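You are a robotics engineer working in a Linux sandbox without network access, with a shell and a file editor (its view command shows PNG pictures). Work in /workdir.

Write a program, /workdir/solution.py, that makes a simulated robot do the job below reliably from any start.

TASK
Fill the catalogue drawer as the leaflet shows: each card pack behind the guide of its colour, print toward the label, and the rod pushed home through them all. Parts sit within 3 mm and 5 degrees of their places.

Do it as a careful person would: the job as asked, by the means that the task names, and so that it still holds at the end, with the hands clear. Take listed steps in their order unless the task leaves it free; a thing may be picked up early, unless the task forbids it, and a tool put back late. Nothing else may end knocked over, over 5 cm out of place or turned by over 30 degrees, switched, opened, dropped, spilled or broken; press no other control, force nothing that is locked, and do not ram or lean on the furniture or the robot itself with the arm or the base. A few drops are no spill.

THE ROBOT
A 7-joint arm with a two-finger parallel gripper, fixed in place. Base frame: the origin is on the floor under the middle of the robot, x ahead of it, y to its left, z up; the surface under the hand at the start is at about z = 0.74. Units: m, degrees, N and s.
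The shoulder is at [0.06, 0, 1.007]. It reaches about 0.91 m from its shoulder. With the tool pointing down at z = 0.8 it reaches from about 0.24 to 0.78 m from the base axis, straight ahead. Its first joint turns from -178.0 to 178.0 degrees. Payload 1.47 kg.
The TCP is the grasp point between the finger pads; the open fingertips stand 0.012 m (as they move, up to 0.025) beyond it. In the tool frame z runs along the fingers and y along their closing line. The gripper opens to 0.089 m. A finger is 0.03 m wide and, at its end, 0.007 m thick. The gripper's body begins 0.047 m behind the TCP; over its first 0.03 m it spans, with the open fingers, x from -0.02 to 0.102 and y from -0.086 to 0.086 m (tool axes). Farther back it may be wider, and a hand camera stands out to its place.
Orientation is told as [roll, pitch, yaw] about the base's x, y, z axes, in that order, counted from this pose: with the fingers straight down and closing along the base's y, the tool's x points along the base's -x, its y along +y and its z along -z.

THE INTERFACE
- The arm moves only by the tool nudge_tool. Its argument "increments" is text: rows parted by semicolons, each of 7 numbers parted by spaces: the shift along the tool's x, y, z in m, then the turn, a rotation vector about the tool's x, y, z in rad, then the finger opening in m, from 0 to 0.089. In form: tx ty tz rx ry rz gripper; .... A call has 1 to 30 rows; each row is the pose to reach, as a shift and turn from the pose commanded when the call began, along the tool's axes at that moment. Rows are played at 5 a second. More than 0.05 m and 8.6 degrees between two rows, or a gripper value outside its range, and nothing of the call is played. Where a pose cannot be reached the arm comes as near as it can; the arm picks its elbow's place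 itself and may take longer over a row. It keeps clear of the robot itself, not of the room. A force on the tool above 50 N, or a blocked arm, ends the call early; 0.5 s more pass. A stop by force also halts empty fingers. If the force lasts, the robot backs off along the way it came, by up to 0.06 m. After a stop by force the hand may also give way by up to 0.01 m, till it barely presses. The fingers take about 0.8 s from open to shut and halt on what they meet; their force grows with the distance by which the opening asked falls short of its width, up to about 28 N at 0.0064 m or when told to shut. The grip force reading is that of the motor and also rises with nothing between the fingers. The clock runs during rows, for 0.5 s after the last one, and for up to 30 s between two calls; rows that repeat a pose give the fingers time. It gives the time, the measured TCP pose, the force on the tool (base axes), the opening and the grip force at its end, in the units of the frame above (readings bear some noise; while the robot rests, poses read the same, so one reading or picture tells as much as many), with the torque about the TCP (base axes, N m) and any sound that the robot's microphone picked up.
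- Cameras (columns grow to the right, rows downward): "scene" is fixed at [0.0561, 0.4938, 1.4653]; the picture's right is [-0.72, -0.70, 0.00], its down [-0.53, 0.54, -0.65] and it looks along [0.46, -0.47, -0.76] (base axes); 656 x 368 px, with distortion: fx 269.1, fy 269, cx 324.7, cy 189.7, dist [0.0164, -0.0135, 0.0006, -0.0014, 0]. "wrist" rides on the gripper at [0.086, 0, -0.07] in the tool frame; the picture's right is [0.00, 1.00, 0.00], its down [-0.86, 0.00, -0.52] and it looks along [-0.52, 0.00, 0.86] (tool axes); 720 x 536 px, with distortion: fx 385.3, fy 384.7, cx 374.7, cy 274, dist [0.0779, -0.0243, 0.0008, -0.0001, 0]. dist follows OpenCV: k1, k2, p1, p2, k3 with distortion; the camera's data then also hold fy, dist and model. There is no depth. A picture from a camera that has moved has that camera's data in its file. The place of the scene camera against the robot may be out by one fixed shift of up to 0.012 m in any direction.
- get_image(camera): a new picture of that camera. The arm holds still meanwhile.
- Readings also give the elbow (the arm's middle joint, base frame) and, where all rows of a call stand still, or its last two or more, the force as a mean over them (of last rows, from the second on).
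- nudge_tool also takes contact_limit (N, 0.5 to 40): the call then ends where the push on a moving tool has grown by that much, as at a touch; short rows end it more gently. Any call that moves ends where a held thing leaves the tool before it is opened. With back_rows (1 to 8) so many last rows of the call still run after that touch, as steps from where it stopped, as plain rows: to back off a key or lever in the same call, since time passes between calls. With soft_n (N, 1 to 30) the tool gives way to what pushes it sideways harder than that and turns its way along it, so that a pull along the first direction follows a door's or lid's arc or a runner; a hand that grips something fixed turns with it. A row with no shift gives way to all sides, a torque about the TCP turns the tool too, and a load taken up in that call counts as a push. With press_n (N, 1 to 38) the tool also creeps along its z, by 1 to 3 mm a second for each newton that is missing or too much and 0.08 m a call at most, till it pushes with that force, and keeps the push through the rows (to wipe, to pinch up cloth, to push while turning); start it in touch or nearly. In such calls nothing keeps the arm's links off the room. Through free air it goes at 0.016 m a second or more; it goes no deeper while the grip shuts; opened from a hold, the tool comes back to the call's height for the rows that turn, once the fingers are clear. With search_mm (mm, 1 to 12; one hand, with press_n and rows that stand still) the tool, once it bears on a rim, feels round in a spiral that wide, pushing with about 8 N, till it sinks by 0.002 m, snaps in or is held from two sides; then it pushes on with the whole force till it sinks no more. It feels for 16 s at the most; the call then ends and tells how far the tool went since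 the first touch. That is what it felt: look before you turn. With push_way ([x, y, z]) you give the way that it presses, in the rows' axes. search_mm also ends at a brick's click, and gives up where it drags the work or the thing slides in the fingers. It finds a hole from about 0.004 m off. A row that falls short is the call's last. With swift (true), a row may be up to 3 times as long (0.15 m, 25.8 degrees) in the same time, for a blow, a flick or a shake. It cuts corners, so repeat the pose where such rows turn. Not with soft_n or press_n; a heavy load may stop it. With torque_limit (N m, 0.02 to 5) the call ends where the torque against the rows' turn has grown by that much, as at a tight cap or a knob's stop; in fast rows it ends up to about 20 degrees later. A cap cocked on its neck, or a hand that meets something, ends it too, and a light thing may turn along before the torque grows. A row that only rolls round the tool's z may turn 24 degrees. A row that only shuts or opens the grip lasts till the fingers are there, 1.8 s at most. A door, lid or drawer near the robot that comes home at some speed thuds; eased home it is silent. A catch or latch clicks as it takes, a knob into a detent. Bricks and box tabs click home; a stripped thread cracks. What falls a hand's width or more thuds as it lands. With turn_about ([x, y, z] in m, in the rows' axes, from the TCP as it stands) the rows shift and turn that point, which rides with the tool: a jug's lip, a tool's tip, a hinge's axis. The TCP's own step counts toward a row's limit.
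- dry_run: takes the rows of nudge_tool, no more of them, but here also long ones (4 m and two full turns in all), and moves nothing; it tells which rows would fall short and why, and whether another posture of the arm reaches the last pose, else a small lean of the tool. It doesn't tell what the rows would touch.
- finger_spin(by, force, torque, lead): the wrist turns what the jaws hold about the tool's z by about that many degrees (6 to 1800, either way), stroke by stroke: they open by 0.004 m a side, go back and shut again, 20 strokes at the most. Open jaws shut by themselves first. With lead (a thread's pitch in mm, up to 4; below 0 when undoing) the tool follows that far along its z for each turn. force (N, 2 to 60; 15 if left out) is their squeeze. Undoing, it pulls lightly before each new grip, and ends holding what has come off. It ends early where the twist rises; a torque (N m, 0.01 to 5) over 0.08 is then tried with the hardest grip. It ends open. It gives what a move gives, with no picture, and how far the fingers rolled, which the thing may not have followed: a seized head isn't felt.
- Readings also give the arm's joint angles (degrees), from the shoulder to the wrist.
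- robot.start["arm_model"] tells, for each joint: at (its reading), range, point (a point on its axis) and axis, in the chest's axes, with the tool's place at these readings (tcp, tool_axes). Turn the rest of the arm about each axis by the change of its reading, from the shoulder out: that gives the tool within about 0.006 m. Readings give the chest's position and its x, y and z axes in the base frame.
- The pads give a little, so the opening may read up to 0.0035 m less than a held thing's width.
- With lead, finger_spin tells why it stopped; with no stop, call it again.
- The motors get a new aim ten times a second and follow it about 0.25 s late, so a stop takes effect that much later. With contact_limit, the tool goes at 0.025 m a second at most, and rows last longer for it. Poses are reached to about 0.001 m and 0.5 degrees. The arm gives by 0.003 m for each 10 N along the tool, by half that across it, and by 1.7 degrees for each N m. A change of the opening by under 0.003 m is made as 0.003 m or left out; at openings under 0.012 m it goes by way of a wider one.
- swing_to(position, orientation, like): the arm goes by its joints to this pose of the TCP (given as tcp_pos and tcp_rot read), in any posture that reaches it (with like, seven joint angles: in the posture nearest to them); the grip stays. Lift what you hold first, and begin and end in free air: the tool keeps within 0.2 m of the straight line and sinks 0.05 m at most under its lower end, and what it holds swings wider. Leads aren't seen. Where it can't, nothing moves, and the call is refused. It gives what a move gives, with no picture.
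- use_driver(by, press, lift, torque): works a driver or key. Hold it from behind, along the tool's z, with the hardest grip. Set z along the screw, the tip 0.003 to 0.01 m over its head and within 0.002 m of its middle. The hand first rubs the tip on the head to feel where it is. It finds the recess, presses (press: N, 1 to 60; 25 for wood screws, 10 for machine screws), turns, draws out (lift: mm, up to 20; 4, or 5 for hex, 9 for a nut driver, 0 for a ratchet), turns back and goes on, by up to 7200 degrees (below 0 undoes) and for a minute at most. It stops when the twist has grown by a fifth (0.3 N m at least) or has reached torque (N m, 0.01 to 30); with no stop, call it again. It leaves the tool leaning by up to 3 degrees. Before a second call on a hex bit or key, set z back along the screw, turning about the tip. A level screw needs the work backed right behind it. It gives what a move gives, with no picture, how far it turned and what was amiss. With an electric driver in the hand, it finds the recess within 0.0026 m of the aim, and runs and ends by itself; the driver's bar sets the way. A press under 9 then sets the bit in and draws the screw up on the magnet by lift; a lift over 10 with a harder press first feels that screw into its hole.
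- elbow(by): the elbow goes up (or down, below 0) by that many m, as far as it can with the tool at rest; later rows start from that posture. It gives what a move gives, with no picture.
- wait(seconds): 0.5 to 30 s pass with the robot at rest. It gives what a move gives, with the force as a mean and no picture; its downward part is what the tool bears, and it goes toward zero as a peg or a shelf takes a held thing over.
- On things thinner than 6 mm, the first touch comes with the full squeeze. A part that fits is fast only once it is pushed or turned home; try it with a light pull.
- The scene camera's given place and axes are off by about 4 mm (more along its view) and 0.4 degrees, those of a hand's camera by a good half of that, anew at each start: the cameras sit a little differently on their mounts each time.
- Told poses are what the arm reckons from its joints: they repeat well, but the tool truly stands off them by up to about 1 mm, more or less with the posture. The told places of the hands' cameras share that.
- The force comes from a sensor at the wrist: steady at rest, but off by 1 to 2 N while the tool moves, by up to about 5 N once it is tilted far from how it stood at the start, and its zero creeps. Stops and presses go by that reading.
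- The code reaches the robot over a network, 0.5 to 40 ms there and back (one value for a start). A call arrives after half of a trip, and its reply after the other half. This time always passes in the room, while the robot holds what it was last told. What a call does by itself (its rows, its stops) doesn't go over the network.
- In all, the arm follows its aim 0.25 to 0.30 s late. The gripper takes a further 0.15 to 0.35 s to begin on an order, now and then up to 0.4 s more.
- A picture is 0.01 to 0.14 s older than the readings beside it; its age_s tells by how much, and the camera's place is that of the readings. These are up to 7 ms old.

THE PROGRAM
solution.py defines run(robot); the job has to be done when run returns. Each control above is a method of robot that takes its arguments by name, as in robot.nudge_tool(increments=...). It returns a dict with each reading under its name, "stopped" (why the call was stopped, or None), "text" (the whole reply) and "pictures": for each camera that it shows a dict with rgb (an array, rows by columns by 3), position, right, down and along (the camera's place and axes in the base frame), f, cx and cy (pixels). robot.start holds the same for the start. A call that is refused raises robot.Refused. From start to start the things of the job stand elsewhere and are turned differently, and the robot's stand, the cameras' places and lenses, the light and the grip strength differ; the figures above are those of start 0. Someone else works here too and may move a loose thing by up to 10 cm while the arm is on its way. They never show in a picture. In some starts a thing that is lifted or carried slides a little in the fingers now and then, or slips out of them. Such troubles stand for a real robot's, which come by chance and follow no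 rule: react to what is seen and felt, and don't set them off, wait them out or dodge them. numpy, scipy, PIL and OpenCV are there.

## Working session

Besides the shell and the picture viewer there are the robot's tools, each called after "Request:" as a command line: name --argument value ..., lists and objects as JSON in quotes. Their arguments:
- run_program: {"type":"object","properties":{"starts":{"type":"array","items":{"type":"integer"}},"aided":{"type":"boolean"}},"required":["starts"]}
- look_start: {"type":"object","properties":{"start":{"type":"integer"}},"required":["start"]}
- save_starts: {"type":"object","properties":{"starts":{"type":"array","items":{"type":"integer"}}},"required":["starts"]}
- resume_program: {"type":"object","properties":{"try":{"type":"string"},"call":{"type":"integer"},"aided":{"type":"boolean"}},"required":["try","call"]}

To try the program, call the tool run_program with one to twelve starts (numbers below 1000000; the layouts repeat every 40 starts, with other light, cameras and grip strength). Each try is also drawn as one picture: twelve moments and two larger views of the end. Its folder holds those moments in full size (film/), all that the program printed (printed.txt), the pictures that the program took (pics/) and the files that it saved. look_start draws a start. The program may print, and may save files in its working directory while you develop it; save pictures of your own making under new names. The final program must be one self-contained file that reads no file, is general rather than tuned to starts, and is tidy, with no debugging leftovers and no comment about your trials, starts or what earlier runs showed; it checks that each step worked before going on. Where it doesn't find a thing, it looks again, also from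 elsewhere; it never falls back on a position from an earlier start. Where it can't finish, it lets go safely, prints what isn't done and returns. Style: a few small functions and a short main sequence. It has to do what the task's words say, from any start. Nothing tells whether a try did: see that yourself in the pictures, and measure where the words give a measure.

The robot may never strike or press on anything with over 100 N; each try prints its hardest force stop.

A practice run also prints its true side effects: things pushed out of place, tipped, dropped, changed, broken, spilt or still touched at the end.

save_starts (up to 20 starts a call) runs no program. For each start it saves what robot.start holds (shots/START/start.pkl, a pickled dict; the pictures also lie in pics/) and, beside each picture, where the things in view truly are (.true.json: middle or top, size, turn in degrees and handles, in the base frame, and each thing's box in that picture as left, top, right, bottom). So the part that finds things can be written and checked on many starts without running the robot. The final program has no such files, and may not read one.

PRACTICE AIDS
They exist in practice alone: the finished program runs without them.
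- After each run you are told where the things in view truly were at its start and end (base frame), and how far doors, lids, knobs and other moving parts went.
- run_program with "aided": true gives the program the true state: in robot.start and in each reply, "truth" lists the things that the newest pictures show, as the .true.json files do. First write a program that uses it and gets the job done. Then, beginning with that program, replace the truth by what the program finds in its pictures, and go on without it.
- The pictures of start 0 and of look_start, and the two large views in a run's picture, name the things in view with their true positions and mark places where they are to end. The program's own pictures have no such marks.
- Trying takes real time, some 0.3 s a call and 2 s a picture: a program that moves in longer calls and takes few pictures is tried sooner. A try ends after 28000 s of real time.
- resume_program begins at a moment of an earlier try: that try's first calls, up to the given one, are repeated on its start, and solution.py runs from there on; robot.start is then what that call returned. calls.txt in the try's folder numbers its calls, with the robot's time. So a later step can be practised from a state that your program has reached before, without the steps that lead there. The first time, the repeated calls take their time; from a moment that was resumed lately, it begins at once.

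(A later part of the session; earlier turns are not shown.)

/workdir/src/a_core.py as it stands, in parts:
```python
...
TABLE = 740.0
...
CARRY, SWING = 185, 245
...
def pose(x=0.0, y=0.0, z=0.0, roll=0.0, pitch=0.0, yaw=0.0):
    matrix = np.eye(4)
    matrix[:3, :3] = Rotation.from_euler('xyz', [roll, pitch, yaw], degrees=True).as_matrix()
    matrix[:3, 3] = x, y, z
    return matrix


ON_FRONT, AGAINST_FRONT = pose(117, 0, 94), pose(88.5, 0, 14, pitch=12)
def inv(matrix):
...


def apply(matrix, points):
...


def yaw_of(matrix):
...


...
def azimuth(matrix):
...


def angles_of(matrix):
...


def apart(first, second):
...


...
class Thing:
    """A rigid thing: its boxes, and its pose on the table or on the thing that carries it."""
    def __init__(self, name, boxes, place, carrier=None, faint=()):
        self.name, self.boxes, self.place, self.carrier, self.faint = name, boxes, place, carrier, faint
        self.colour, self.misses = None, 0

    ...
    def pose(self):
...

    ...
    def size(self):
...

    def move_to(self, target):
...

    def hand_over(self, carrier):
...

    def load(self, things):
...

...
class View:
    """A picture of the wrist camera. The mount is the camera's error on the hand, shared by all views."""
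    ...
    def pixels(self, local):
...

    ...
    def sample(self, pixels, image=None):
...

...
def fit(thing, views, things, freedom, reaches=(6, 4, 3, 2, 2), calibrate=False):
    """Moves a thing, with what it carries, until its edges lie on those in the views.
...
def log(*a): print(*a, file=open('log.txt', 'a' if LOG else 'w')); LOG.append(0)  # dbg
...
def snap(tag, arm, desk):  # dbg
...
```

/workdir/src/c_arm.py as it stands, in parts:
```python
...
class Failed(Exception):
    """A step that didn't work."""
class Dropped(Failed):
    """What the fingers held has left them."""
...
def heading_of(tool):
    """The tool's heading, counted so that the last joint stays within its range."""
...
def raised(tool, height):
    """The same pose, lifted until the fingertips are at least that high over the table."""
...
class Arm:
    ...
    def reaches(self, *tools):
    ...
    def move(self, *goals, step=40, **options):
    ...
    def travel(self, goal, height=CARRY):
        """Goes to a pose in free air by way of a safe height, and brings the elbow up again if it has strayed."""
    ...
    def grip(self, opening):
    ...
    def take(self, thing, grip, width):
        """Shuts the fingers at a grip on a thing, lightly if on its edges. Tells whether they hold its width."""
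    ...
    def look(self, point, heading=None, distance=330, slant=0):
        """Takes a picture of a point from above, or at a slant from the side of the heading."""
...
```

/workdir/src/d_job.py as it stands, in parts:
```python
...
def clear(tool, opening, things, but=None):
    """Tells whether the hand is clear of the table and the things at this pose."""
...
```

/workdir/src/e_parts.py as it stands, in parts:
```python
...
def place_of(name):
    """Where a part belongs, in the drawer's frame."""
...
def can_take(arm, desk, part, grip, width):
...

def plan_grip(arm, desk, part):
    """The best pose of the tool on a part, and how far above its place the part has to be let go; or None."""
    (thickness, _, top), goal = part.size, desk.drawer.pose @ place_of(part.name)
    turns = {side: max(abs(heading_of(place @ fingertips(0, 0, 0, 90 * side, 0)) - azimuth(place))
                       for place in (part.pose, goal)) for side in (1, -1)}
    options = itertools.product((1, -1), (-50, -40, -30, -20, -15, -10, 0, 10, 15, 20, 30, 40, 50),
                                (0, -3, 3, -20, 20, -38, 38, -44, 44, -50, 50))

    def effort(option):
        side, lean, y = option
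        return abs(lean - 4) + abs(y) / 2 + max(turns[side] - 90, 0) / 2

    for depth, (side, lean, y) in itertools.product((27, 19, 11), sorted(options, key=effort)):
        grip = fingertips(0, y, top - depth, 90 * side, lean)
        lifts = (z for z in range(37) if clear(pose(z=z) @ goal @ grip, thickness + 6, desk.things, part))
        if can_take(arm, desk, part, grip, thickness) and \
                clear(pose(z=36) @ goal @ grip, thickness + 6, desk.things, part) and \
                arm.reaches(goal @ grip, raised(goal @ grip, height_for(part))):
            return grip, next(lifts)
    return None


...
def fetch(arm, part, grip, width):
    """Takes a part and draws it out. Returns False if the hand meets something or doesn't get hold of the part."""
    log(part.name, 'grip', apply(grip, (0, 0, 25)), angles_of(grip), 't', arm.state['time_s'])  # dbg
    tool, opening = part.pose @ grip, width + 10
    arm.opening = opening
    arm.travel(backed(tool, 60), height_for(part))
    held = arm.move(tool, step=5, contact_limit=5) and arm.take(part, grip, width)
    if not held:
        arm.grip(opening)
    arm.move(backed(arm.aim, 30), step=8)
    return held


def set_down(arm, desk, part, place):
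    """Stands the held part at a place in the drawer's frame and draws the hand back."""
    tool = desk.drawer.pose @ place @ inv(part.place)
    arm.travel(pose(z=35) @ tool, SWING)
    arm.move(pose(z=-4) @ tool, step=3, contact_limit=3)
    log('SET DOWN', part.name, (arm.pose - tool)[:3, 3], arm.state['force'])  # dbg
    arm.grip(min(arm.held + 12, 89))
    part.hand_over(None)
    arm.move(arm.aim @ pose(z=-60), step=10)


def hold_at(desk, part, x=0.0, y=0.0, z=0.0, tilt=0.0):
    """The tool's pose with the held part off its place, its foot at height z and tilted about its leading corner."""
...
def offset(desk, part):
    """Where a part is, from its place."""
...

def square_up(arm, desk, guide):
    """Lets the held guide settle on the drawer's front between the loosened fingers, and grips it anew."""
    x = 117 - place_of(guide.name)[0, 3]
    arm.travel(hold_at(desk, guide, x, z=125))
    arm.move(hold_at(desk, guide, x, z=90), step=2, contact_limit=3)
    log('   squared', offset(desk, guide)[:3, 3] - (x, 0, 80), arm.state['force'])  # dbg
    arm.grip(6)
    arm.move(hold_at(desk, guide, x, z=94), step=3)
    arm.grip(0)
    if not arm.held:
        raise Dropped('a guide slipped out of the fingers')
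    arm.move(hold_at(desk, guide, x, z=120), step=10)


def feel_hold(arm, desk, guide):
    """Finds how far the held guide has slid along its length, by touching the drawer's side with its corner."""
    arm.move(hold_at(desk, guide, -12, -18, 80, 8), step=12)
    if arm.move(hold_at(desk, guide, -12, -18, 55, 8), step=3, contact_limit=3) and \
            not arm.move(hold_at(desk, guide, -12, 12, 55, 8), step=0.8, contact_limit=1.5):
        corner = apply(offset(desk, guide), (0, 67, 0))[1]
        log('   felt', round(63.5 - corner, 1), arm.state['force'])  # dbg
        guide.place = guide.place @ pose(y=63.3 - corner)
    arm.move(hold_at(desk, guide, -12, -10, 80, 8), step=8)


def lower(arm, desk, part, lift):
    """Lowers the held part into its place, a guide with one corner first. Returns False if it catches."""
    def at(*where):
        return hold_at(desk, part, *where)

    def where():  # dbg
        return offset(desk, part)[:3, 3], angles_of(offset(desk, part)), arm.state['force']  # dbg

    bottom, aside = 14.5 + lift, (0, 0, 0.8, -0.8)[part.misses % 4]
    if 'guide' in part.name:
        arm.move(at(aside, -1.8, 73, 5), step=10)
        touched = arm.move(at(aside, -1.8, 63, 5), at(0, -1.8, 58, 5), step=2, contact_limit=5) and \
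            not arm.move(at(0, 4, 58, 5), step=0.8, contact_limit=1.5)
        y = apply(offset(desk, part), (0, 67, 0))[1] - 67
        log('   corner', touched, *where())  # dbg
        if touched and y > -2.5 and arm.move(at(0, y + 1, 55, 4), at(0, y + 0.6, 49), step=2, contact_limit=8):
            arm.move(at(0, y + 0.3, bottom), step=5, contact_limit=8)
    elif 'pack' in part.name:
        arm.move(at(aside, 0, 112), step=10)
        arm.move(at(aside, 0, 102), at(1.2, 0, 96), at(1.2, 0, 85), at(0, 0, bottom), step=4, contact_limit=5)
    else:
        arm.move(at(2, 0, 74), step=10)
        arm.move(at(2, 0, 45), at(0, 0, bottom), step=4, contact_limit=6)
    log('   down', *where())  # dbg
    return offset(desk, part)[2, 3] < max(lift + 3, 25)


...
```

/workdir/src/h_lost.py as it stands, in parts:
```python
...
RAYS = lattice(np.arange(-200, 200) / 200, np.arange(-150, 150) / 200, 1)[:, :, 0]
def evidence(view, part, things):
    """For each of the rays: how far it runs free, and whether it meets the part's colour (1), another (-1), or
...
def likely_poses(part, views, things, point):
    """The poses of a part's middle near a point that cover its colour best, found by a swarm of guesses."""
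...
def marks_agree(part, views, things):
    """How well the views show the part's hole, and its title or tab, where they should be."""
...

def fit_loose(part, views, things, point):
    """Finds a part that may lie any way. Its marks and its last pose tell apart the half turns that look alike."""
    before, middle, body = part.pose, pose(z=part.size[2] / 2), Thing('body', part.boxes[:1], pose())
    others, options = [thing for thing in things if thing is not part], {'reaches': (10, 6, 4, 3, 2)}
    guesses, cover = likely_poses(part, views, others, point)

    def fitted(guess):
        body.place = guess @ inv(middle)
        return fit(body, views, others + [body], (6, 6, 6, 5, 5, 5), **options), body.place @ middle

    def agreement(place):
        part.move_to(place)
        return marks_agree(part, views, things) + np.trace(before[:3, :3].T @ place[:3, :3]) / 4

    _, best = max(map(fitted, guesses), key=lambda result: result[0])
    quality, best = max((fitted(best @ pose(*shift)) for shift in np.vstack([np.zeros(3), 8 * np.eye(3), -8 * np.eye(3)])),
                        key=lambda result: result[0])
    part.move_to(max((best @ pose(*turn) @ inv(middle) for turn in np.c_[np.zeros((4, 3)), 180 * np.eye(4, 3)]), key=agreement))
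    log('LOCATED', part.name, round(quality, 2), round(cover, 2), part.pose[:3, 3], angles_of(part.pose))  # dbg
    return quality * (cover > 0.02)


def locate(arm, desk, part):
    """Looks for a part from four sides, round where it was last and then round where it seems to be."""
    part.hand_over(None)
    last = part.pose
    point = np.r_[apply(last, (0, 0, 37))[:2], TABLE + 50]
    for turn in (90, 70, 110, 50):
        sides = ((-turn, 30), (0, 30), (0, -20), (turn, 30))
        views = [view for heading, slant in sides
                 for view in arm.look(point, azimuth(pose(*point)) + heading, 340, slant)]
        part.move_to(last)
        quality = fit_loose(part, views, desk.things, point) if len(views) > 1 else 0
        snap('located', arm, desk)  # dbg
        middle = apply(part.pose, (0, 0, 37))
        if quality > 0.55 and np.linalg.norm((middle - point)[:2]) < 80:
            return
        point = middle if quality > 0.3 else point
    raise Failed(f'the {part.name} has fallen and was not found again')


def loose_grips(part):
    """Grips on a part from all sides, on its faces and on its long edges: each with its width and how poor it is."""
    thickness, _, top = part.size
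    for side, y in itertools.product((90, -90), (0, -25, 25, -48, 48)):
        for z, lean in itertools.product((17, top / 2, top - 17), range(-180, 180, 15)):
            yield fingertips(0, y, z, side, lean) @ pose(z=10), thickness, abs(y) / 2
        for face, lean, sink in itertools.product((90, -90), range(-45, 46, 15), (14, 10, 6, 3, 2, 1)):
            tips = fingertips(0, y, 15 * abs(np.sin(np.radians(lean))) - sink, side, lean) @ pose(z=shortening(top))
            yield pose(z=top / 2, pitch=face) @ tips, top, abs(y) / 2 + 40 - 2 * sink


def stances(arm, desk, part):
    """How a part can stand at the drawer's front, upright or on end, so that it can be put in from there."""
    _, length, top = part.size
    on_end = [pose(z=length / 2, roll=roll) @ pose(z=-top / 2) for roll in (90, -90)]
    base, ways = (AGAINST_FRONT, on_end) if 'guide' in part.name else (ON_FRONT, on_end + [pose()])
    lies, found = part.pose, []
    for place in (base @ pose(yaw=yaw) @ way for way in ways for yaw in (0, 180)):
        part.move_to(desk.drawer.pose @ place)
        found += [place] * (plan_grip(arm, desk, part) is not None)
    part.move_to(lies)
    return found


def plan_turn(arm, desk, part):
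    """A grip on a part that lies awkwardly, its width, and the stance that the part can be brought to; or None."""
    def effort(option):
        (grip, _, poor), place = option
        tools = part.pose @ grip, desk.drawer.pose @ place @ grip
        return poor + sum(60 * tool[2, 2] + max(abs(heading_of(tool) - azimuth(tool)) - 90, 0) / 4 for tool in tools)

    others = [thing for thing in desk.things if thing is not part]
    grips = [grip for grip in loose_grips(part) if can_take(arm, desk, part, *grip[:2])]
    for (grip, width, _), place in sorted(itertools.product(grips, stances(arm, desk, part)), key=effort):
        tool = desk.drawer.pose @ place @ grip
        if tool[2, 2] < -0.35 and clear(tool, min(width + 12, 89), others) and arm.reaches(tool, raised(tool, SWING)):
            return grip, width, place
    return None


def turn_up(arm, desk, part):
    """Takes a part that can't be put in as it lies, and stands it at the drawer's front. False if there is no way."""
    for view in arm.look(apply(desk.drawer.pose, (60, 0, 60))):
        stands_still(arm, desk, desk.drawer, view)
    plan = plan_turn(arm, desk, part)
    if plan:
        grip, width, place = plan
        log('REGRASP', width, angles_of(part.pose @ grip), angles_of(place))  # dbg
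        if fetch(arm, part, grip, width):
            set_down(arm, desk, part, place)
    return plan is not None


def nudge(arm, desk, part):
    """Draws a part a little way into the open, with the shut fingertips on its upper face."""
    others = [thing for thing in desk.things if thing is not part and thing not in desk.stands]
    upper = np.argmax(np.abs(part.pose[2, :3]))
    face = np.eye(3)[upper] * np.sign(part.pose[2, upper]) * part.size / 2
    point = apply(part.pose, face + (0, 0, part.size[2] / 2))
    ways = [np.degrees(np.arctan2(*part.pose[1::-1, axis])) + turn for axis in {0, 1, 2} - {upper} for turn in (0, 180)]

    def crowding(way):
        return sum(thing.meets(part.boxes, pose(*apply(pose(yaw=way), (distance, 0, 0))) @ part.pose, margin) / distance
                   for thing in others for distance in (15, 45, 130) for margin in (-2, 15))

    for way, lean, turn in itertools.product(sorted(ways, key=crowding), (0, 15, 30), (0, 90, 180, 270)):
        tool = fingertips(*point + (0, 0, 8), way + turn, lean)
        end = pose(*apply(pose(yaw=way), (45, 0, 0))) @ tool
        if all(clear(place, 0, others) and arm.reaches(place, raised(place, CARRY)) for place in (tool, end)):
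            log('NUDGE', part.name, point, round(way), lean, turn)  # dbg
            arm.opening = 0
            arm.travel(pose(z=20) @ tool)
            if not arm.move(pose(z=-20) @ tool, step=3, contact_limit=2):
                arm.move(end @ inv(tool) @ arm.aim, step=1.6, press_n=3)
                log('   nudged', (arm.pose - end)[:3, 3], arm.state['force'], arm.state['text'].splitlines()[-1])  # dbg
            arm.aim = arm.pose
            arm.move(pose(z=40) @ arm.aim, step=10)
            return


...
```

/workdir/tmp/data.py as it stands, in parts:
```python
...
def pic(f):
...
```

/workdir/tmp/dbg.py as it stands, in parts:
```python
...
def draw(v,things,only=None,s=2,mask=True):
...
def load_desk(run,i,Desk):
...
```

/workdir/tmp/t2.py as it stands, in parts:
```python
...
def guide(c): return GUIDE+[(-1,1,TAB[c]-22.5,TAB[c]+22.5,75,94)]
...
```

```bash
cd /workdir; grep -n "white guide grip" -A22 runs/031_start31/log.txt | cut -c1-150; echo ...; grep -n "blue guide grip" -A22 runs/031_start31/log.txt | cut -c1-150; echo; grep -n "white pack grip" -A9 runs/031_start27/log.txt | cut -c1-150 | sed -n 10,60p;  grep -n "placed" runs/031_start27/log.txt
```

```text
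31:white guide grip [ 0.  0. 48.] [180.   0.  90.] t 157.0
32-   gripped 2.0 18.4 [-0.1, 2.3, -0.4]
33-  swing True [-9.6, 5.4, 20.4, 113.9, -1.9, 61.0, 13.8] [ 10.2   6.5   0.  112.1  -0.   61.5  12.6]
34-   drawer 0.73 [-0.3  0.3] 0.1
35-   hand 0.56 [1.2 0.  0. ] [ 0.   0.  -0.1]
36-  stop row 6: the force on the [ -5.8  -0.2 -15. ] [0.0, 0.5, -0.1]
37-   corner False [-0.6  5.1 64.7] [-4.3  0.1 -0.1] [0.0, 0.5, -0.1]
38-   down [-0.6  5.1 64.7] [-4.3  0.1 -0.1] [0.0, 0.5, -0.1]
39-CAUGHT white guide True
40-  stop row 3: the force on the [  0.7   0.1 -35.7] [-0.1, 0.4, 0.1]
41-   squared [ 0.2 -0.4 31.7] [-0.1, 0.4, 0.1]
42-  swing True [24.7, 4.1, -29.2, 105.4, 2.0, 71.1, -82.6] [ -3.7   5.    0.  103.8  -0.   71.3 -81.1]
43-LOCATED white guide 0.86 0.63 [525.7 -98.1 782.6] [-89.3 -66.4  -2.6]
44-   drawer 0.86 [-0.4 -0. ] 0.1
45-NUDGE white guide [527.4 -60.7 783.7] 88 0 0
46-  stop row 12: the force on th [ -0.4   0.4 -12.8] [0.5, 0.4, -0.2]
47-   nudged [-0.2 -0.4 -7.5] [1.2, -1.6, 2.4] chest axes: [[1.0, 0.0, 0.0], [0.0, 1.0, 0.0], [0.0, 0.0, 1.0]]
48-  swing True [24.9, 0.3, -21.5, 109.3, -0.1, 70.5, -79.7] [  3.3   1.7   0.  107.7  -0.   70.6 -80. ]
49-LOCATED white guide 0.84 0.63 [525.5 -96.8 784.3] [-92.9 -66.2   1.3]
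50-   drawer 0.86 [0.1 0.1] -0.0
51-  swing True [23.0, 5.0, 30.5, 114.8, -3.0, 60.7, 56.5] [ 52.6   5.9   0.  112.8   0.   61.3  54.1]
52-   pack stand 0.89 [-0.2 -0. ] 0.0
53-   part 1.0
...
118:blue guide grip [ 0.  0. 48.] [180.   0.  90.] t 520.0
119-   gripped 2.0 19.0 [0.0, 0.2, 0.1]
120-   drawer 0.71 [-0.1 -0.4] -0.0
121-   hand 0.44 [ 0.6 -0.   0. ] [ 0.  0. -0.]
122-  stop row 8: the force on the [-1.   0.1 -2.2] [0.0, 0.3, 2.7]
123-   corner True [-0.  5. 52.] [-5.2  0.1  0.1] [0.0, 0.3, 2.7]
124-  stop row 8: the force on the [ -7.7   0.6 -10.8] [-0.4, 0.6, -0.2]
125-   down [ 0.5 10.7 45.9] [-1.8 -0.2  0.1] [-0.4, 0.6, -0.2]
126-CAUGHT blue guide True
127-  stop  [  0.1   0.5 -11.7] [-7.0, 1.4, 18.2]
128-  stop row 2: the force on the [   0.3   -0.2 -146.2] [-0.2, 0.4, 0.8]

49:white pack grip [  0.8 -19.6  37.5] [ 90.  -0. 135.] t 210.9
50-   gripped 74.7 21.0 [-0.2, 1.4, 0.3]
51-  stop row 14: the force on th [ 0.   0.1 -3.1] [-0.6, 0.0, 0.3]
52-SET DOWN white pack [-0.  -0.1 -0.9] [-0.6, 0.0, 0.3]
53-LOCATED white pack 0.89 0.81 [ 581.4 -106.9  896.3] [-90.   -0.2  95.7]
54:white pack grip [ 0. 20. 56.] [180. -40.  90.] t 259.4
55-   gripped 24.1 22.5 [-0.2, 0.2, 0.3]
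56-   drawer 0.79 [-0.4 -0.8] 0.0
57-   hand 0.87 [-0.2  1.4  2.2] [0.8 0.  0.1]
58-  stop row 9: the force on the [ -1.4   1.4 -44.2] [0.0, 0.4, -1.1]
59-   down [ 1.2  1.4 78.7] [ 0.1  0.2 -0.4] [0.0, 0.4, -1.1]
60-CAUGHT white pack True
61-  swing True [32.0, -22.5, -47.2, 143.2, -6.7, 15.8, -17.6] [-13.5 -13.6   0.  139.8  36.4  19.8 -49.3]
62-  stop row 14: the force on th [ 0.6 -0.  -4.7] [-0.7, 0.6, -0.4]
63-SET DOWN white pack [-0.6  0.   0.7] [-0.7, 0.6, -0.4]
--
66:white pack grip [ 0.  0. 48.] [180.   0.  90.] t 328.8
67-   gripped 24.1 21.6 [0.2, 0.6, 0.0]
68-   drawer 0.79 [0.5 0.8] 0.1
69-   hand 0.97 [-0.4  0.4  0.3] [ 0.2  0.  -0.1]
70-  stop row 9: the force on the [ -1.1   1.8 -45. ] [-0.6, 0.5, 0.3]
71-   down [ 1.8  1.2 77.5] [ 0.2 -0.  -0. ] [-0.6, 0.5, 0.3]
72-CAUGHT white pack True
73-  stop row 13: the force on th [ 1.4  0.2 -4.3] [-0.3, 0.2, -1.8]
74-SET DOWN white pack [-1.4 -0.2  0.3] [-0.3, 0.2, -1.8]
75-  swing True [-3.4, 6.0, -20.9, 102.9, 2.5, 71.6, 76.5] [-23.    7.    0.  101.2   0.   71.7  78.4]
--
77:white pack grip [ 0.  0. 48.] [180.   0.  90.] t 381.7
78-   gripped 24.1 22.4 [-0.2, 0.0, 0.4]
79-   drawer 0.81 [ 0.4 -0.1] -0.2
80-   hand 0.79 [-0.4  0.3  0.4] [ 0.3  0.  -0. ]
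81-  stop row 9: the force on the [ -0.3   1.1 -44.8] [0.0, 0.0, 0.4]
82-   down [ 0.9  0.5 77.3] [0.2 0.2 0.2] [0.0, 0.0, 0.4]
83-CAUGHT white pack True
84-  stop row 14: the force on th [ 0.3  0.5 -4.1] [0.1, 0.2, -1.7]
85-SET DOWN white pack [-0.3 -0.5  0.1] [0.1, 0.2, -1.7]
86-  swing True [-2.2, 6.1, -22.0, 102.8, 2.4, 71.5, 76.7] [-23.1   7.2   0.  101.    0.   71.8  78.5]
--
88:white pack grip [ 0.  0. 48.] [180.   0.  90.] t 436.5
89-   gripped 24.1 21.7 [-1.0, 0.4, 0.2]
90-   drawer 0.77 [0.1 0.2] 0.0
91-   hand 0.83 [-0.4  0.   0.7] [ 0.3  0.  -0.1]
92-  stop row 9: the force on the [ -0.6   1.3 -45.3] [0.0, 0.2, 0.3]
93-   down [ 1.2  0.8 77.8] [0.3 0.1 0.1] [0.0, 0.2, 0.3]
94-CAUGHT white pack True
95-  stop row 14: the force on th [ 0.7 -0.  -4.4] [0.1, 0.3, -0.3]
96-SET DOWN white pack [-0.7  0.   0.4] [0.1, 0.3, -0.3]
97-  swing True [-3.4, 6.5, -20.9, 102.3, 2.6, 72.2, 76.5] [-23.    7.1   0.  101.1   0.   71.8  78.5]
--
99:white pack grip [ 0.  0. 48.] [180.   0.  90.] t 489.3
100-   gripped 24.1 21.8 [-0.2, 0.7, 0.9]
25:   placed 0.87 [-0.3 -0.1 -0.9] [ 0.2 -0.   0.2]
36:   placed 0.86 [-0.2  0.2  0.3] [ 0.1 -0.2  0. ]
```

```bash
cd /workdir && grep -n "purple pack grip" -A4 runs/031_start13/log.txt | cut -c1-150 | head -24; cd tmp && python last.py 031
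```

```text
71:purple pack grip [ 0.  0. 48.] [180.   0.  90.] t 291.8
72-   gripped 23.9 27.4 [0.1, -0.1, 0.0]
73-FORCED purple pack 3
74-DROPPED forced release [565.9 148.1 950.1] 304.5 chest position
75-  swing True [44.0, 12.8, -20.4, 94.6, 4.3, 73.7, -81.6] [ 25.9  13.3   0.   93.1  -0.   73.6 -78.8]
--
81:purple pack grip [-2.2  3.9 37.5] [-90.  -0.  60.] t 357.6
82-  swing True [2.3, 5.3, 43.9, 115.6, -45.1, 43.5, 42.1] [ 44.6   5.1   0.  114.5 -40.1  41.2  38.8]
83-  stop row 12: the force on th [ 0.7 -1.7 -3.5] [-0.6, -0.8, 3.5]
84-LOCATED purple pack 0.9 0.58 [549.9 303.  776.4] [177.2 -70.9 119.8]
85-  swing True [6.5, -11.3, -21.3, 128.9, -5.6, 33.7, 2.0] [-15.5  -8.9   0.  127.4   1.5  33.6  -2.8]
--
88:purple pack grip [-2.2  3.9 37.5] [-90.  -0.  60.] t 409.8
89-  swing True [1.7, 5.5, 44.4, 115.6, -45.2, 43.3, 42.2] [ 44.6   5.1   0.  114.6 -40.1  41.2  38.9]
90-  stop row 13: the force on th [ 1.3 -1.3 -3.3] [0.0, -0.1, 1.9]
91-LOCATED purple pack 0.85 0.59 [549.9 303.1 776.4] [177.2 -70.9 119.8]
92-   drawer 0.81 [0.4 0. ] 0.0
--
94:purple pack grip [-2.2  3.9 37.5] [-90.  -0.  60.] t 462.5
95-  swing True [24.2, 4.4, 21.2, 115.6, -42.9, 42.5, 40.9] [ 44.6   5.1   0.  114.5 -40.2  41.2  38.9]
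96-  stop row 13: the force on th [ 0.7 -0.9 -3.6] [0.1, -0.3, 1.9]
97-LOCATED purple pack 0.9 0.59 [549.8 303.2 776.3] [177.4 -70.9 119.6]
98-  swing True [9.0, -11.6, -23.4, 129.1, -7.3, 33.4, 3.8] [-15.5  -8.9   0.  127.4   1.5  33.6  -2.8]
--
```

View /workdir/tmp/a.png

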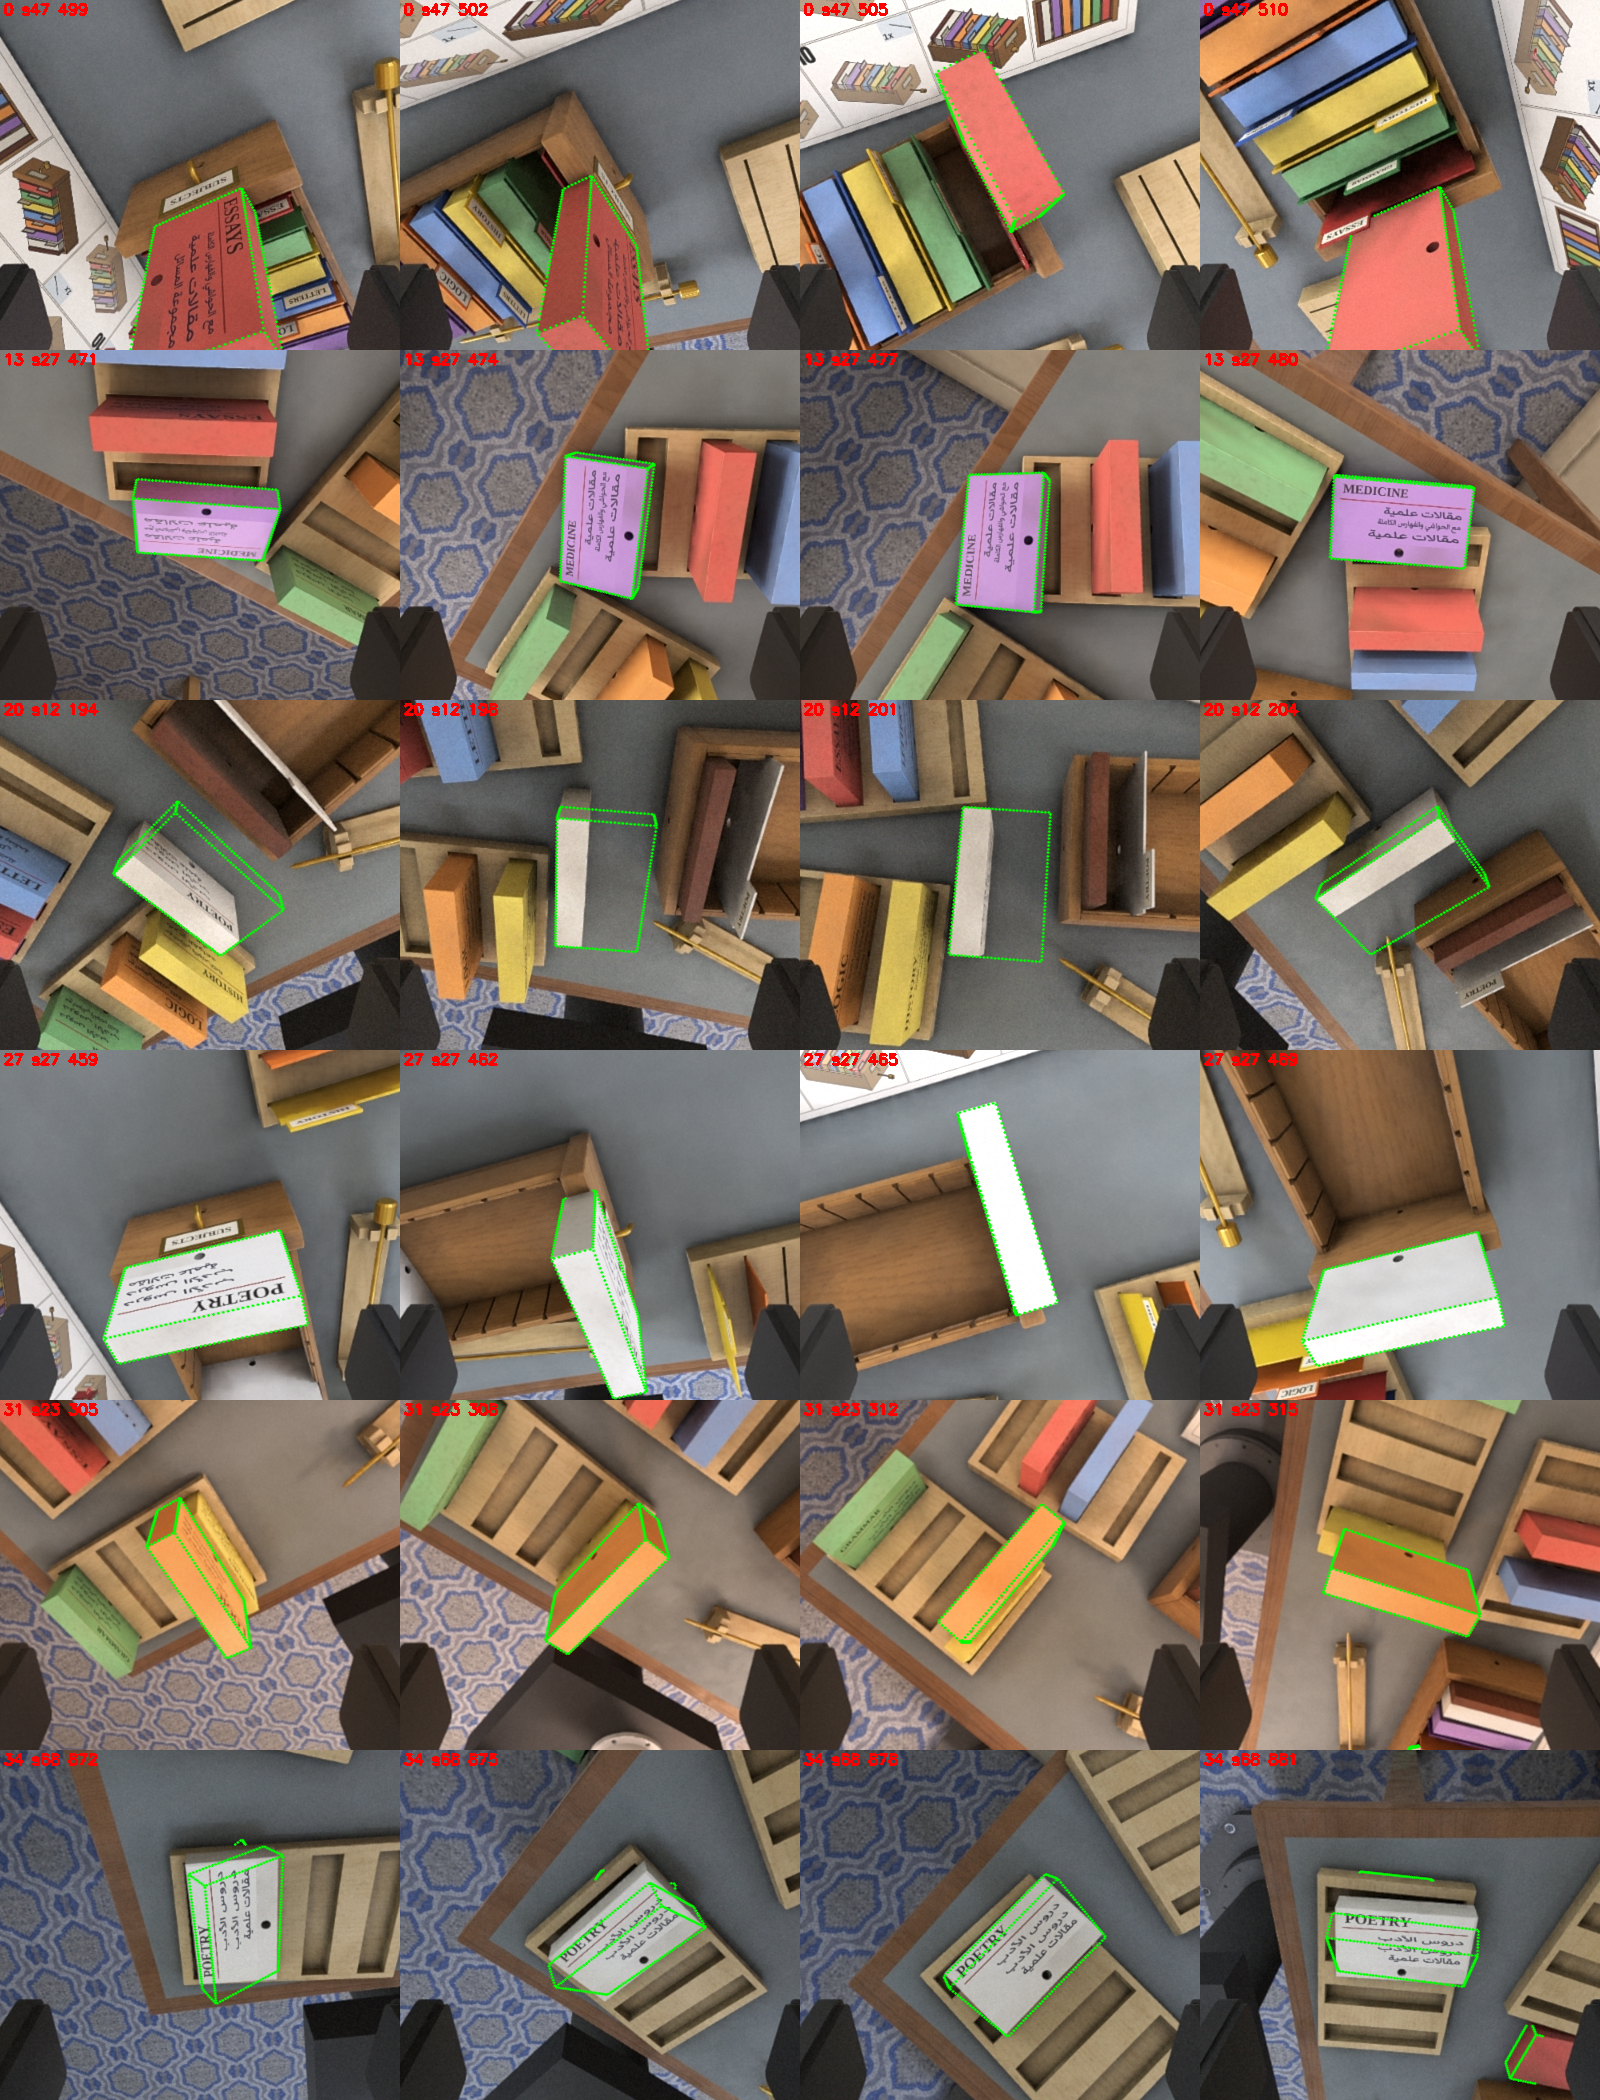

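```bash
cd /workdir/tmp && cat > t33.py <<'E'
from dbg import *
from h_lost import *
class R: pass
run,name=sys.argv[1],sys.argv[2]
S=pickle.load(open(f'/workdir/runs/{run}/snaps.pkl','rb'))
if len(sys.argv)<4:
    L=[l for l in open(f'/workdir/runs/{run}/log.txt') if l.startswith('LOCATED')]
    for i,l in zip([i for i,s in enumerate(S) if s[0]=='located'],L): print(i,l.strip()) if name in l else 0
    sys.exit()
desk,tag,count,mount,tool,width=load_desk(run,int(sys.argv[3]),Desk)
rb=R(); rb.start=pickle.load(open(f'/workdir/shots/{int(run[9:])%40}/start.pkl','rb')); arm=Arm(rb)
part=desk.part(name)
others = [thing for thing in desk.things if thing is not part]
grips = [grip for grip in loose_grips(part) if can_take(arm, desk, part, *grip[:2])]
St=stances(arm,desk,part); print(len(grips),[angles_of(p).round() for p in St], desk.drawer.pose[:3,3].round(), yaw_of(desk.drawer.pose), part.pose.round(1))
seen=set()
for g,w,poor in grips:
    key=tuple(angles_of(g).round().tolist())
    if key in seen: continue
    seen.add(key)
    for p in St:
        tool=desk.drawer.pose@p@g
        if tool[2,2]<0.1: print('  ',w,apply(g,(0,0,25)).round(),key,angles_of(p).round(),'pick tilt',round(np.degrees(np.arccos(-(part.pose@g)[2,2]))),'tilt',round(np.degrees(np.arccos(-tool[2,2]))),clear(tool,min(w+12,89),others),arm.reaches(tool),arm.reaches(raised(tool,SWING)),'camera up',round(tool[2,0],1))
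E
python t33.py 031_start34 'red pack'
```

```text
51 LOCATED red pack 0.91 0.6 [584.7 127.7 752. ] [ -62.9   89.8 -164.9]
52 LOCATED red pack 0.97 0.61 [590.8 142.1 751.4] [  -8.7   89.4 -112.9]
55 LOCATED red pack 0.92 0.61 [590.9 142.2 751.8] [ -19.7   89.7 -124. ]
56 LOCATED red pack 0.86 0.6 [567.9 148.4 751.7] [  -5.2   89.8 -109.9]
```

```bash
cd /workdir/tmp && python t33.py 031_start34 'red pack' 52; python t33.py 031_start34 'red pack' 56; python - <<'E'
from dbg import *
from d_job import Desk
run='031_start34'; F=sorted(glob.glob(f'/workdir/runs/{run}/pics/*_wrist.png')); ims=[]
for i in (51,52,56):
    desk,tag,count,mount,tool,width=load_desk(run,i,Desk)
    v=View(pic(F[count-2]),mount); ims.append(draw(v,desk.things,[desk.part('red pack')],s=1,mask=False)[60:460,120:620])
cv2.imwrite('a.png',np.hstack(ims))
E
```

```text
5 [array([0., 0., 0.]), array([  0.,   0., 180.])] [515. -91. 740.] -95.51681931579365 [[ -0.    1.   -0.2 590.8]
 [ -0.   -0.2  -1.  142.1]
 [ -1.   -0.    0.  751.4]
 [  0.    0.    0.    1. ]]
   75.0 [14. 46. 37.] (-90.0, 0.0, -105.0) [0. 0. 0.] pick tilt 15 tilt 90 False True True camera up -0.0
   75.0 [14. 46. 37.] (-90.0, 0.0, -105.0) [  0.   0. 180.] pick tilt 15 tilt 90 False True True camera up -0.0
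0 [array([0., 0., 0.]), array([  0.,   0., 180.])] [515. -90. 740.] -95.50896331845297 [[ -0.    1.   -0.3 567.9]
 [ -0.   -0.3  -1.  148.4]
 [ -1.   -0.    0.  751.7]
 [  0.    0.    0.    1. ]]
```

View /workdir/tmp/a.png

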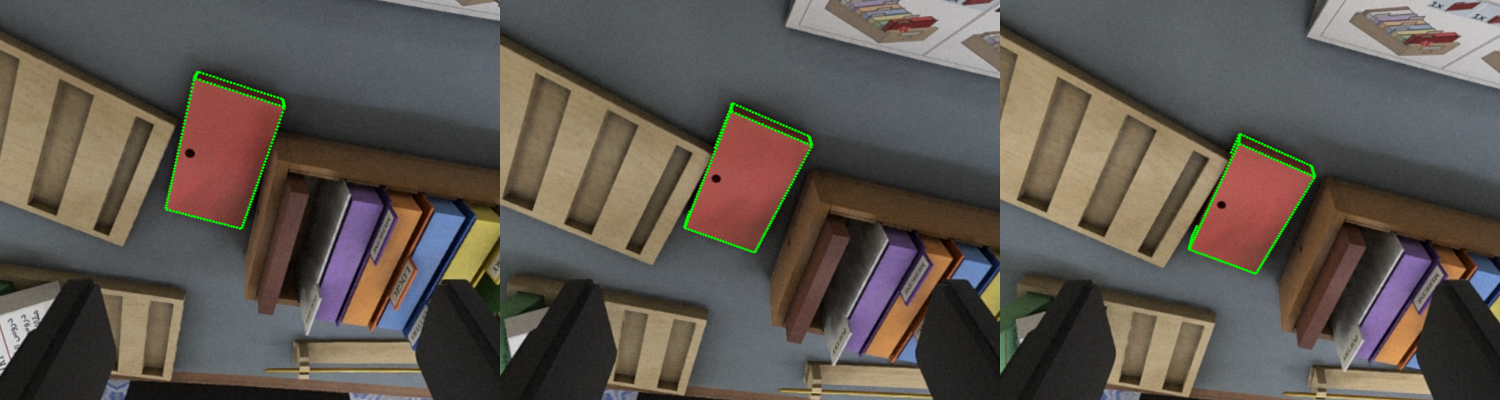

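```bash
cd /workdir/src && cat > ../tmp/ed.py <<'E'
def sub(f,a,b,n=1):
    f='/workdir/src/'+f; s=open(f).read(); assert s.count(a)>=1,(f,a); open(f,'w').write(s.replace(a,b) if n==0 else s.replace(a,b,n))
def cut(f,a,b,new):
    f='/workdir/src/'+f; s=open(f).read(); i=s.index(a); j=s.index(b,i) if b else len(s); open(f,'w').write(s[:i]+new+s[j:])
E
PYTHONPATH=../tmp python - <<'E'
from ed import *
sub('a_core.py',"self.colour, self.misses = None, 0","self.colour, self.misses, self.fumbles = None, 0, 0")
cut('e_parts.py','def square_up','def feel_hold','''def square_up(arm, desk, guide):
    """Presses the held guide's foot on the drawer's front, and lets it settle there between the loosened fingers."""
    x = 117 - place_of(guide.name)[0, 3]
    arm.travel(hold_at(desk, guide, x, z=150), SWING)
    arm.move(hold_at(desk, guide, x, z=94), step=2, contact_limit=20)
    hangs = offset(desk, guide)[2, 3] - 80
    log('   squared', offset(desk, guide)[:3, 3] - (x, 0, 80), arm.state['force'])  # dbg
    if apply(inv(guide.place), (0, 0, 25))[2] + hangs < 64:
        arm.grip(6)
        arm.move(hold_at(desk, guide, x, z=94), step=3)
        arm.grip(0)
        if not arm.held:
            raise Dropped('a guide slipped out of the fingers')
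    arm.move(hold_at(desk, guide, x, z=150), step=10)


''')
sub('e_parts.py',"if touched and y > -2.5 and","if touched and -2.5 < y < 3 and")
sub('e_parts.py','''    held = arm.move(tool, step=5, contact_limit=5) and arm.take(part, grip, width)
    if not held:
        arm.grip(opening)
''','''    arm.move(tool, step=5, contact_limit=5)
    held = apart(arm.pose, tool) < 7 and arm.take(part, grip, width)
    if not held:
        part.fumbles += 1
        arm.grip(opening)
''')
sub('e_parts.py','''def plan_grip(arm''','''def ranked(options, effort, part):
    """The options from easy to hard, shuffled a little after each failed grip so that it isn't just repeated."""
    random = np.random.default_rng(part.fumbles)
    return sorted(options, key=lambda option: effort(option) + random.uniform(0, 15 * part.fumbles))


def plan_grip(arm''')
sub('e_parts.py',"sorted(options, key=effort)):\n        grip","ranked(options, effort, part)):\n        grip")
cut('h_lost.py','def fit_loose','def loose_grips','''def fit_loose(part, views, things, point):
    """Finds a part that may lie any way. Its marks and its last pose tell apart the half turns that look alike."""
    before, middle, body = part.pose, pose(z=part.size[2] / 2), Thing('body', part.boxes[:1], pose())
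    others, step = [thing for thing in things if thing is not part], (part.size[2] - part.size[0]) / 2
    guesses, cover = likely_poses(part, views, others, point)

    def best_of(guesses):
        fits = []
        for guess in guesses:
            body.place = guess @ inv(middle)
            fits.append((fit(body, views, others + [body], (6, 6, 6, 5, 5, 5), (10, 6, 4, 3, 2)), body.place @ middle))
        return max(fits, key=lambda result: result[0])

    def agreement(place):
        part.move_to(place)
        return marks_agree(part, views, things) + np.trace(before[:3, :3].T @ place[:3, :3]) / 4

    _, best = best_of(guesses)
    variants = [pose(*shift) for shift in np.vstack([np.zeros(3), 8 * np.eye(3), -8 * np.eye(3)])] + \\
        [pose(x, 0, z, pitch=90) for x in (step, -step) for z in (step, -step)]
    quality, best = best_of(best @ variant for variant in variants)
    half_turns = pose(), pose(roll=180), pose(pitch=180), pose(yaw=180)
    part.move_to(max((best @ turn @ inv(middle) for turn in half_turns), key=agreement))
    log('LOCATED', part.name, round(quality, 2), round(cover, 2), part.pose[:3, 3], angles_of(part.pose))  # dbg
    return quality * (cover > 0.02)


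def locate(arm, desk, part):
    """Looks for a part from four sides, round where it was last and then round where it seems to be."""
    part.hand_over(None)
    last = part.pose
    point = np.r_[apply(last, (0, 0, 37))[:2], TABLE + 50]
    for turn in (90, 70, 110, 50):
        sides = ((-turn, 30), (0, 30), (0, -20), (turn, 30))
        views = [view for heading, slant in sides
                 for view in arm.look(point, azimuth(pose(*point)) + heading, 340, slant)]
        part.move_to(last)
        quality = fit_loose(part, views, desk.things, point) if len(views) > 1 else 0
        snap('located', arm, desk)  # dbg
        middle = apply(part.pose, (0, 0, 37))
        if quality > (0.55 if np.linalg.norm((middle - point)[:2]) < 80 else 0.85):
            return
        point = middle if quality > 0.3 else point
    raise Failed(f'the {part.name} has fallen and was not found again')


''')
cut('h_lost.py','def stances','def turn_up','''def stances(arm, desk, part):
    """How a part can stand at the drawer's front, upright or on end: each way with how poor it is.

    From a good one it can be put in. From a poor one, a thick part can still be turned upright."""
    _, length, top = part.size
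    on_end = [pose(z=length / 2, roll=roll) @ pose(z=-top / 2) for roll in (90, -90)]
    base, ways = (AGAINST_FRONT, on_end) if 'guide' in part.name else (ON_FRONT, on_end + [pose()])
    lies, found = part.pose, []
    for place in (base @ pose(yaw=yaw) @ way for way in ways for yaw in (0, 180)):
        part.move_to(desk.drawer.pose @ place)
        if plan_grip(arm, desk, part):
            found.append((place, 0))
        elif base is ON_FRONT and part.pose[:2, 2] @ part.pose[:2, 3] < -100:
            found.append((place, 200))
    part.move_to(lies)
    return found


def plan_turn(arm, desk, part):
    """A grip on a part that lies awkwardly, its width, and the stance that the part can be brought to; or None."""
    def effort(option):
        (grip, _, poor_grip), (place, poor_stance) = option
        return poor_grip + poor_stance + sum(60 * tool[2, 2] + max(abs(heading_of(tool) - azimuth(tool)) - 90, 0) / 4
                                             for tool in (part.pose @ grip, desk.drawer.pose @ place @ grip))

    others = [thing for thing in desk.things if thing is not part]
    grips = [grip for grip in loose_grips(part) if can_take(arm, desk, part, *grip[:2])]
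    for (grip, width, _), (place, _) in ranked(itertools.product(grips, stances(arm, desk, part)), effort, part):
        tool = desk.drawer.pose @ place @ grip
        if tool[2, 2] < -0.35 and clear(tool, width + 10, others) and arm.reaches(tool, raised(tool, SWING)):
            return grip, width, place
    return None


''')
sub('h_lost.py',"others = [thing for thing in desk.things if thing is not part and thing not in desk.stands]","others = [thing for thing in desk.things if thing is not part]")
sub('h_lost.py',"pose(*apply(pose(yaw=way), (distance, 0, 0))) @ part.pose","pose(*apply(pose(yaw=way), (distance, 0, 14))) @ part.pose")
sub('e_parts.py',"    arm.grip(min(arm.held + 12, 89))\n    part.hand_over","    arm.grip(arm.held + 10)\n    part.hand_over")
sub('m_main.py',"arm.grip(min(arm.held + 12, 89))","arm.grip(arm.held + 10)")
E
cd ../tmp && cat > t34.py <<'E'
from dbg import *
from h_lost import *
import multiprocessing as mp
def work(a):
    run,i,name=a
    desk,tag,count,mount,tool,width=load_desk(run,i,Desk); col=pickle.load(open(f'/workdir/runs/{run}/colours.pkl','rb'))
    for t in desk.things: t.colour=col.get(t.name)
    F=sorted(glob.glob(f'/workdir/runs/{run}/pics/*_wrist.png')); V=[View(pic(f),mount) for f in F[count-4:count]]
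    p=desk.part(name); old=p.pose; q=fit_loose(p,V,desk.things,apply(old,(0,0,37)))
    print(run,i,name,round(q,2),p.pose[:3,3].round(),angles_of(p.pose).round(),'was',old[:3,3].round(),flush=True)
if __name__=='__main__':
    with mp.Pool(2) as P: P.map(work,[('031_start20',i,'white pack') for i in (9,10,11,12)])
E
python t34.py; cat t25.py | head -30
```

```text
031_start20 9 white pack 0.27 [489. 152. 795.] [ -2. -19. -78.] was [484. 158. 740.]
031_start20 10 white pack 0.91 [484. 158. 739.] [  0.  -0. -79.] was [483. 164. 823.]
031_start20 11 white pack 0.37 [475. 207. 773.] [ -3.  54. -83.] was [482. 170. 803.]
031_start20 12 white pack 0.89 [484. 158. 740.] [  0.  -0. -79.] was [482. 170. 802.]
from drops import *
from h_lost import *
import time,multiprocessing as mp,os
cv2.setNumThreads(1)
SEL=list(map(int,sys.argv[1:]))
GT=pickle.load(open('gt.pkl','rb')) if os.path.exists('gt.pkl') else {}
def all_cases():
    for n,(run,name,k,desk,V,t) in enumerate(cases('022')): yield n,run,name,k,desk,V,t
def work(run):
    out=[]; known={}
    for n,r,name,k,desk,V,t in all_cases():
        if r!=run: continue
        for nm,p in known.items(): desk.part(nm).move_to(p)
        if n in GT: known[name]=GT[n]
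        if SEL and n not in SEL: continue
        part=desk.part(name); t0=time.time(); around=part.pose[:3,3].copy()
        q=fit_loose(part,V,desk.things,around); p=part.pose; known.setdefault(name,p)
        c=apply(p,(0,0,47 if 'guide' in name else part.boxes[0][5]/2)); err=min(np.linalg.norm(np.array(x['centre'])*1e3-c) for x in t)
        print(n,run[9:],name,'q %.2f err %.1f'%(q,err),'turn',n in GT and round(np.trace(GT[n][:3,:3].T@p[:3,:3])),angles_of(p).round(),'t %.0f'%(time.time()-t0),flush=True)
        v=V[1]; im=draw(v,desk.things,[part],s=1,mask=False); u=v.project(c).astype(int).clip(140,(720-140,536-140))
        im=im[u[1]-140:u[1]+140,u[0]-140:u[0]+140].copy(); cv2.putText(im,f'{n} {name} {q:.2f}',(3,14),0,0.5,(0,0,255),2); out.append((n,im,p,q,err))
    return out
if __name__=='__main__':
    runs=sorted({c[1] for c in all_cases()})
    with mp.Pool(2) as pool: R=sorted(sum(pool.map(work,runs,1),[]),key=lambda r:r[0])
    for n,im,p,q,err in R:
        if q>0.5 and err<2.5 and n not in GT: GT[n]=p
    pickle.dump(GT,open('gt.pkl','wb')); ims=[r[1] for r in R]; print('good',sum(r[4]<4 for r in R),'of',len(R),'bad',[r[0] for r in R if r[4]>=4],'gt',len(GT))
    while len(ims)%7: ims.append(ims[0]*0)
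    cv2.imwrite('a.png',np.vstack([np.hstack(ims[i:i+7]) for i in range(0,len(ims),7)]))
```

```bash
cd /workdir/tmp && cat > t35.py <<'E'
from dbg import *
from h_lost import *
ims=[]
for run,i,name in [('031_start20',9,'white pack'),('031_start20',11,'white pack')]:
    desk,tag,count,mount,tool,width=load_desk(run,i,Desk); col=pickle.load(open(f'/workdir/runs/{run}/colours.pkl','rb'))
    for t in desk.things: t.colour=col.get(t.name)
    F=sorted(glob.glob(f'/workdir/runs/{run}/pics/*_wrist.png')); V=[View(pic(f),mount) for f in F[count-4:count]]
    p=desk.part(name); others=[t for t in desk.things if t is not p]
    a=[];b=[]
    for v in V:
        d,e=evidence(v,p,others); b.append(np.repeat(((e.T+1)*127).astype(np.uint8)[...,None],3,2))
        a.append((v.sample(v.pixels(RAYS))**2*255).astype(np.uint8).transpose(1,0,2)[...,::-1])
    ims+= [np.hstack(a),np.hstack(b)]
cv2.imwrite('a.png',np.vstack(ims))
E
python t35.py
```

```text
(no output)
```

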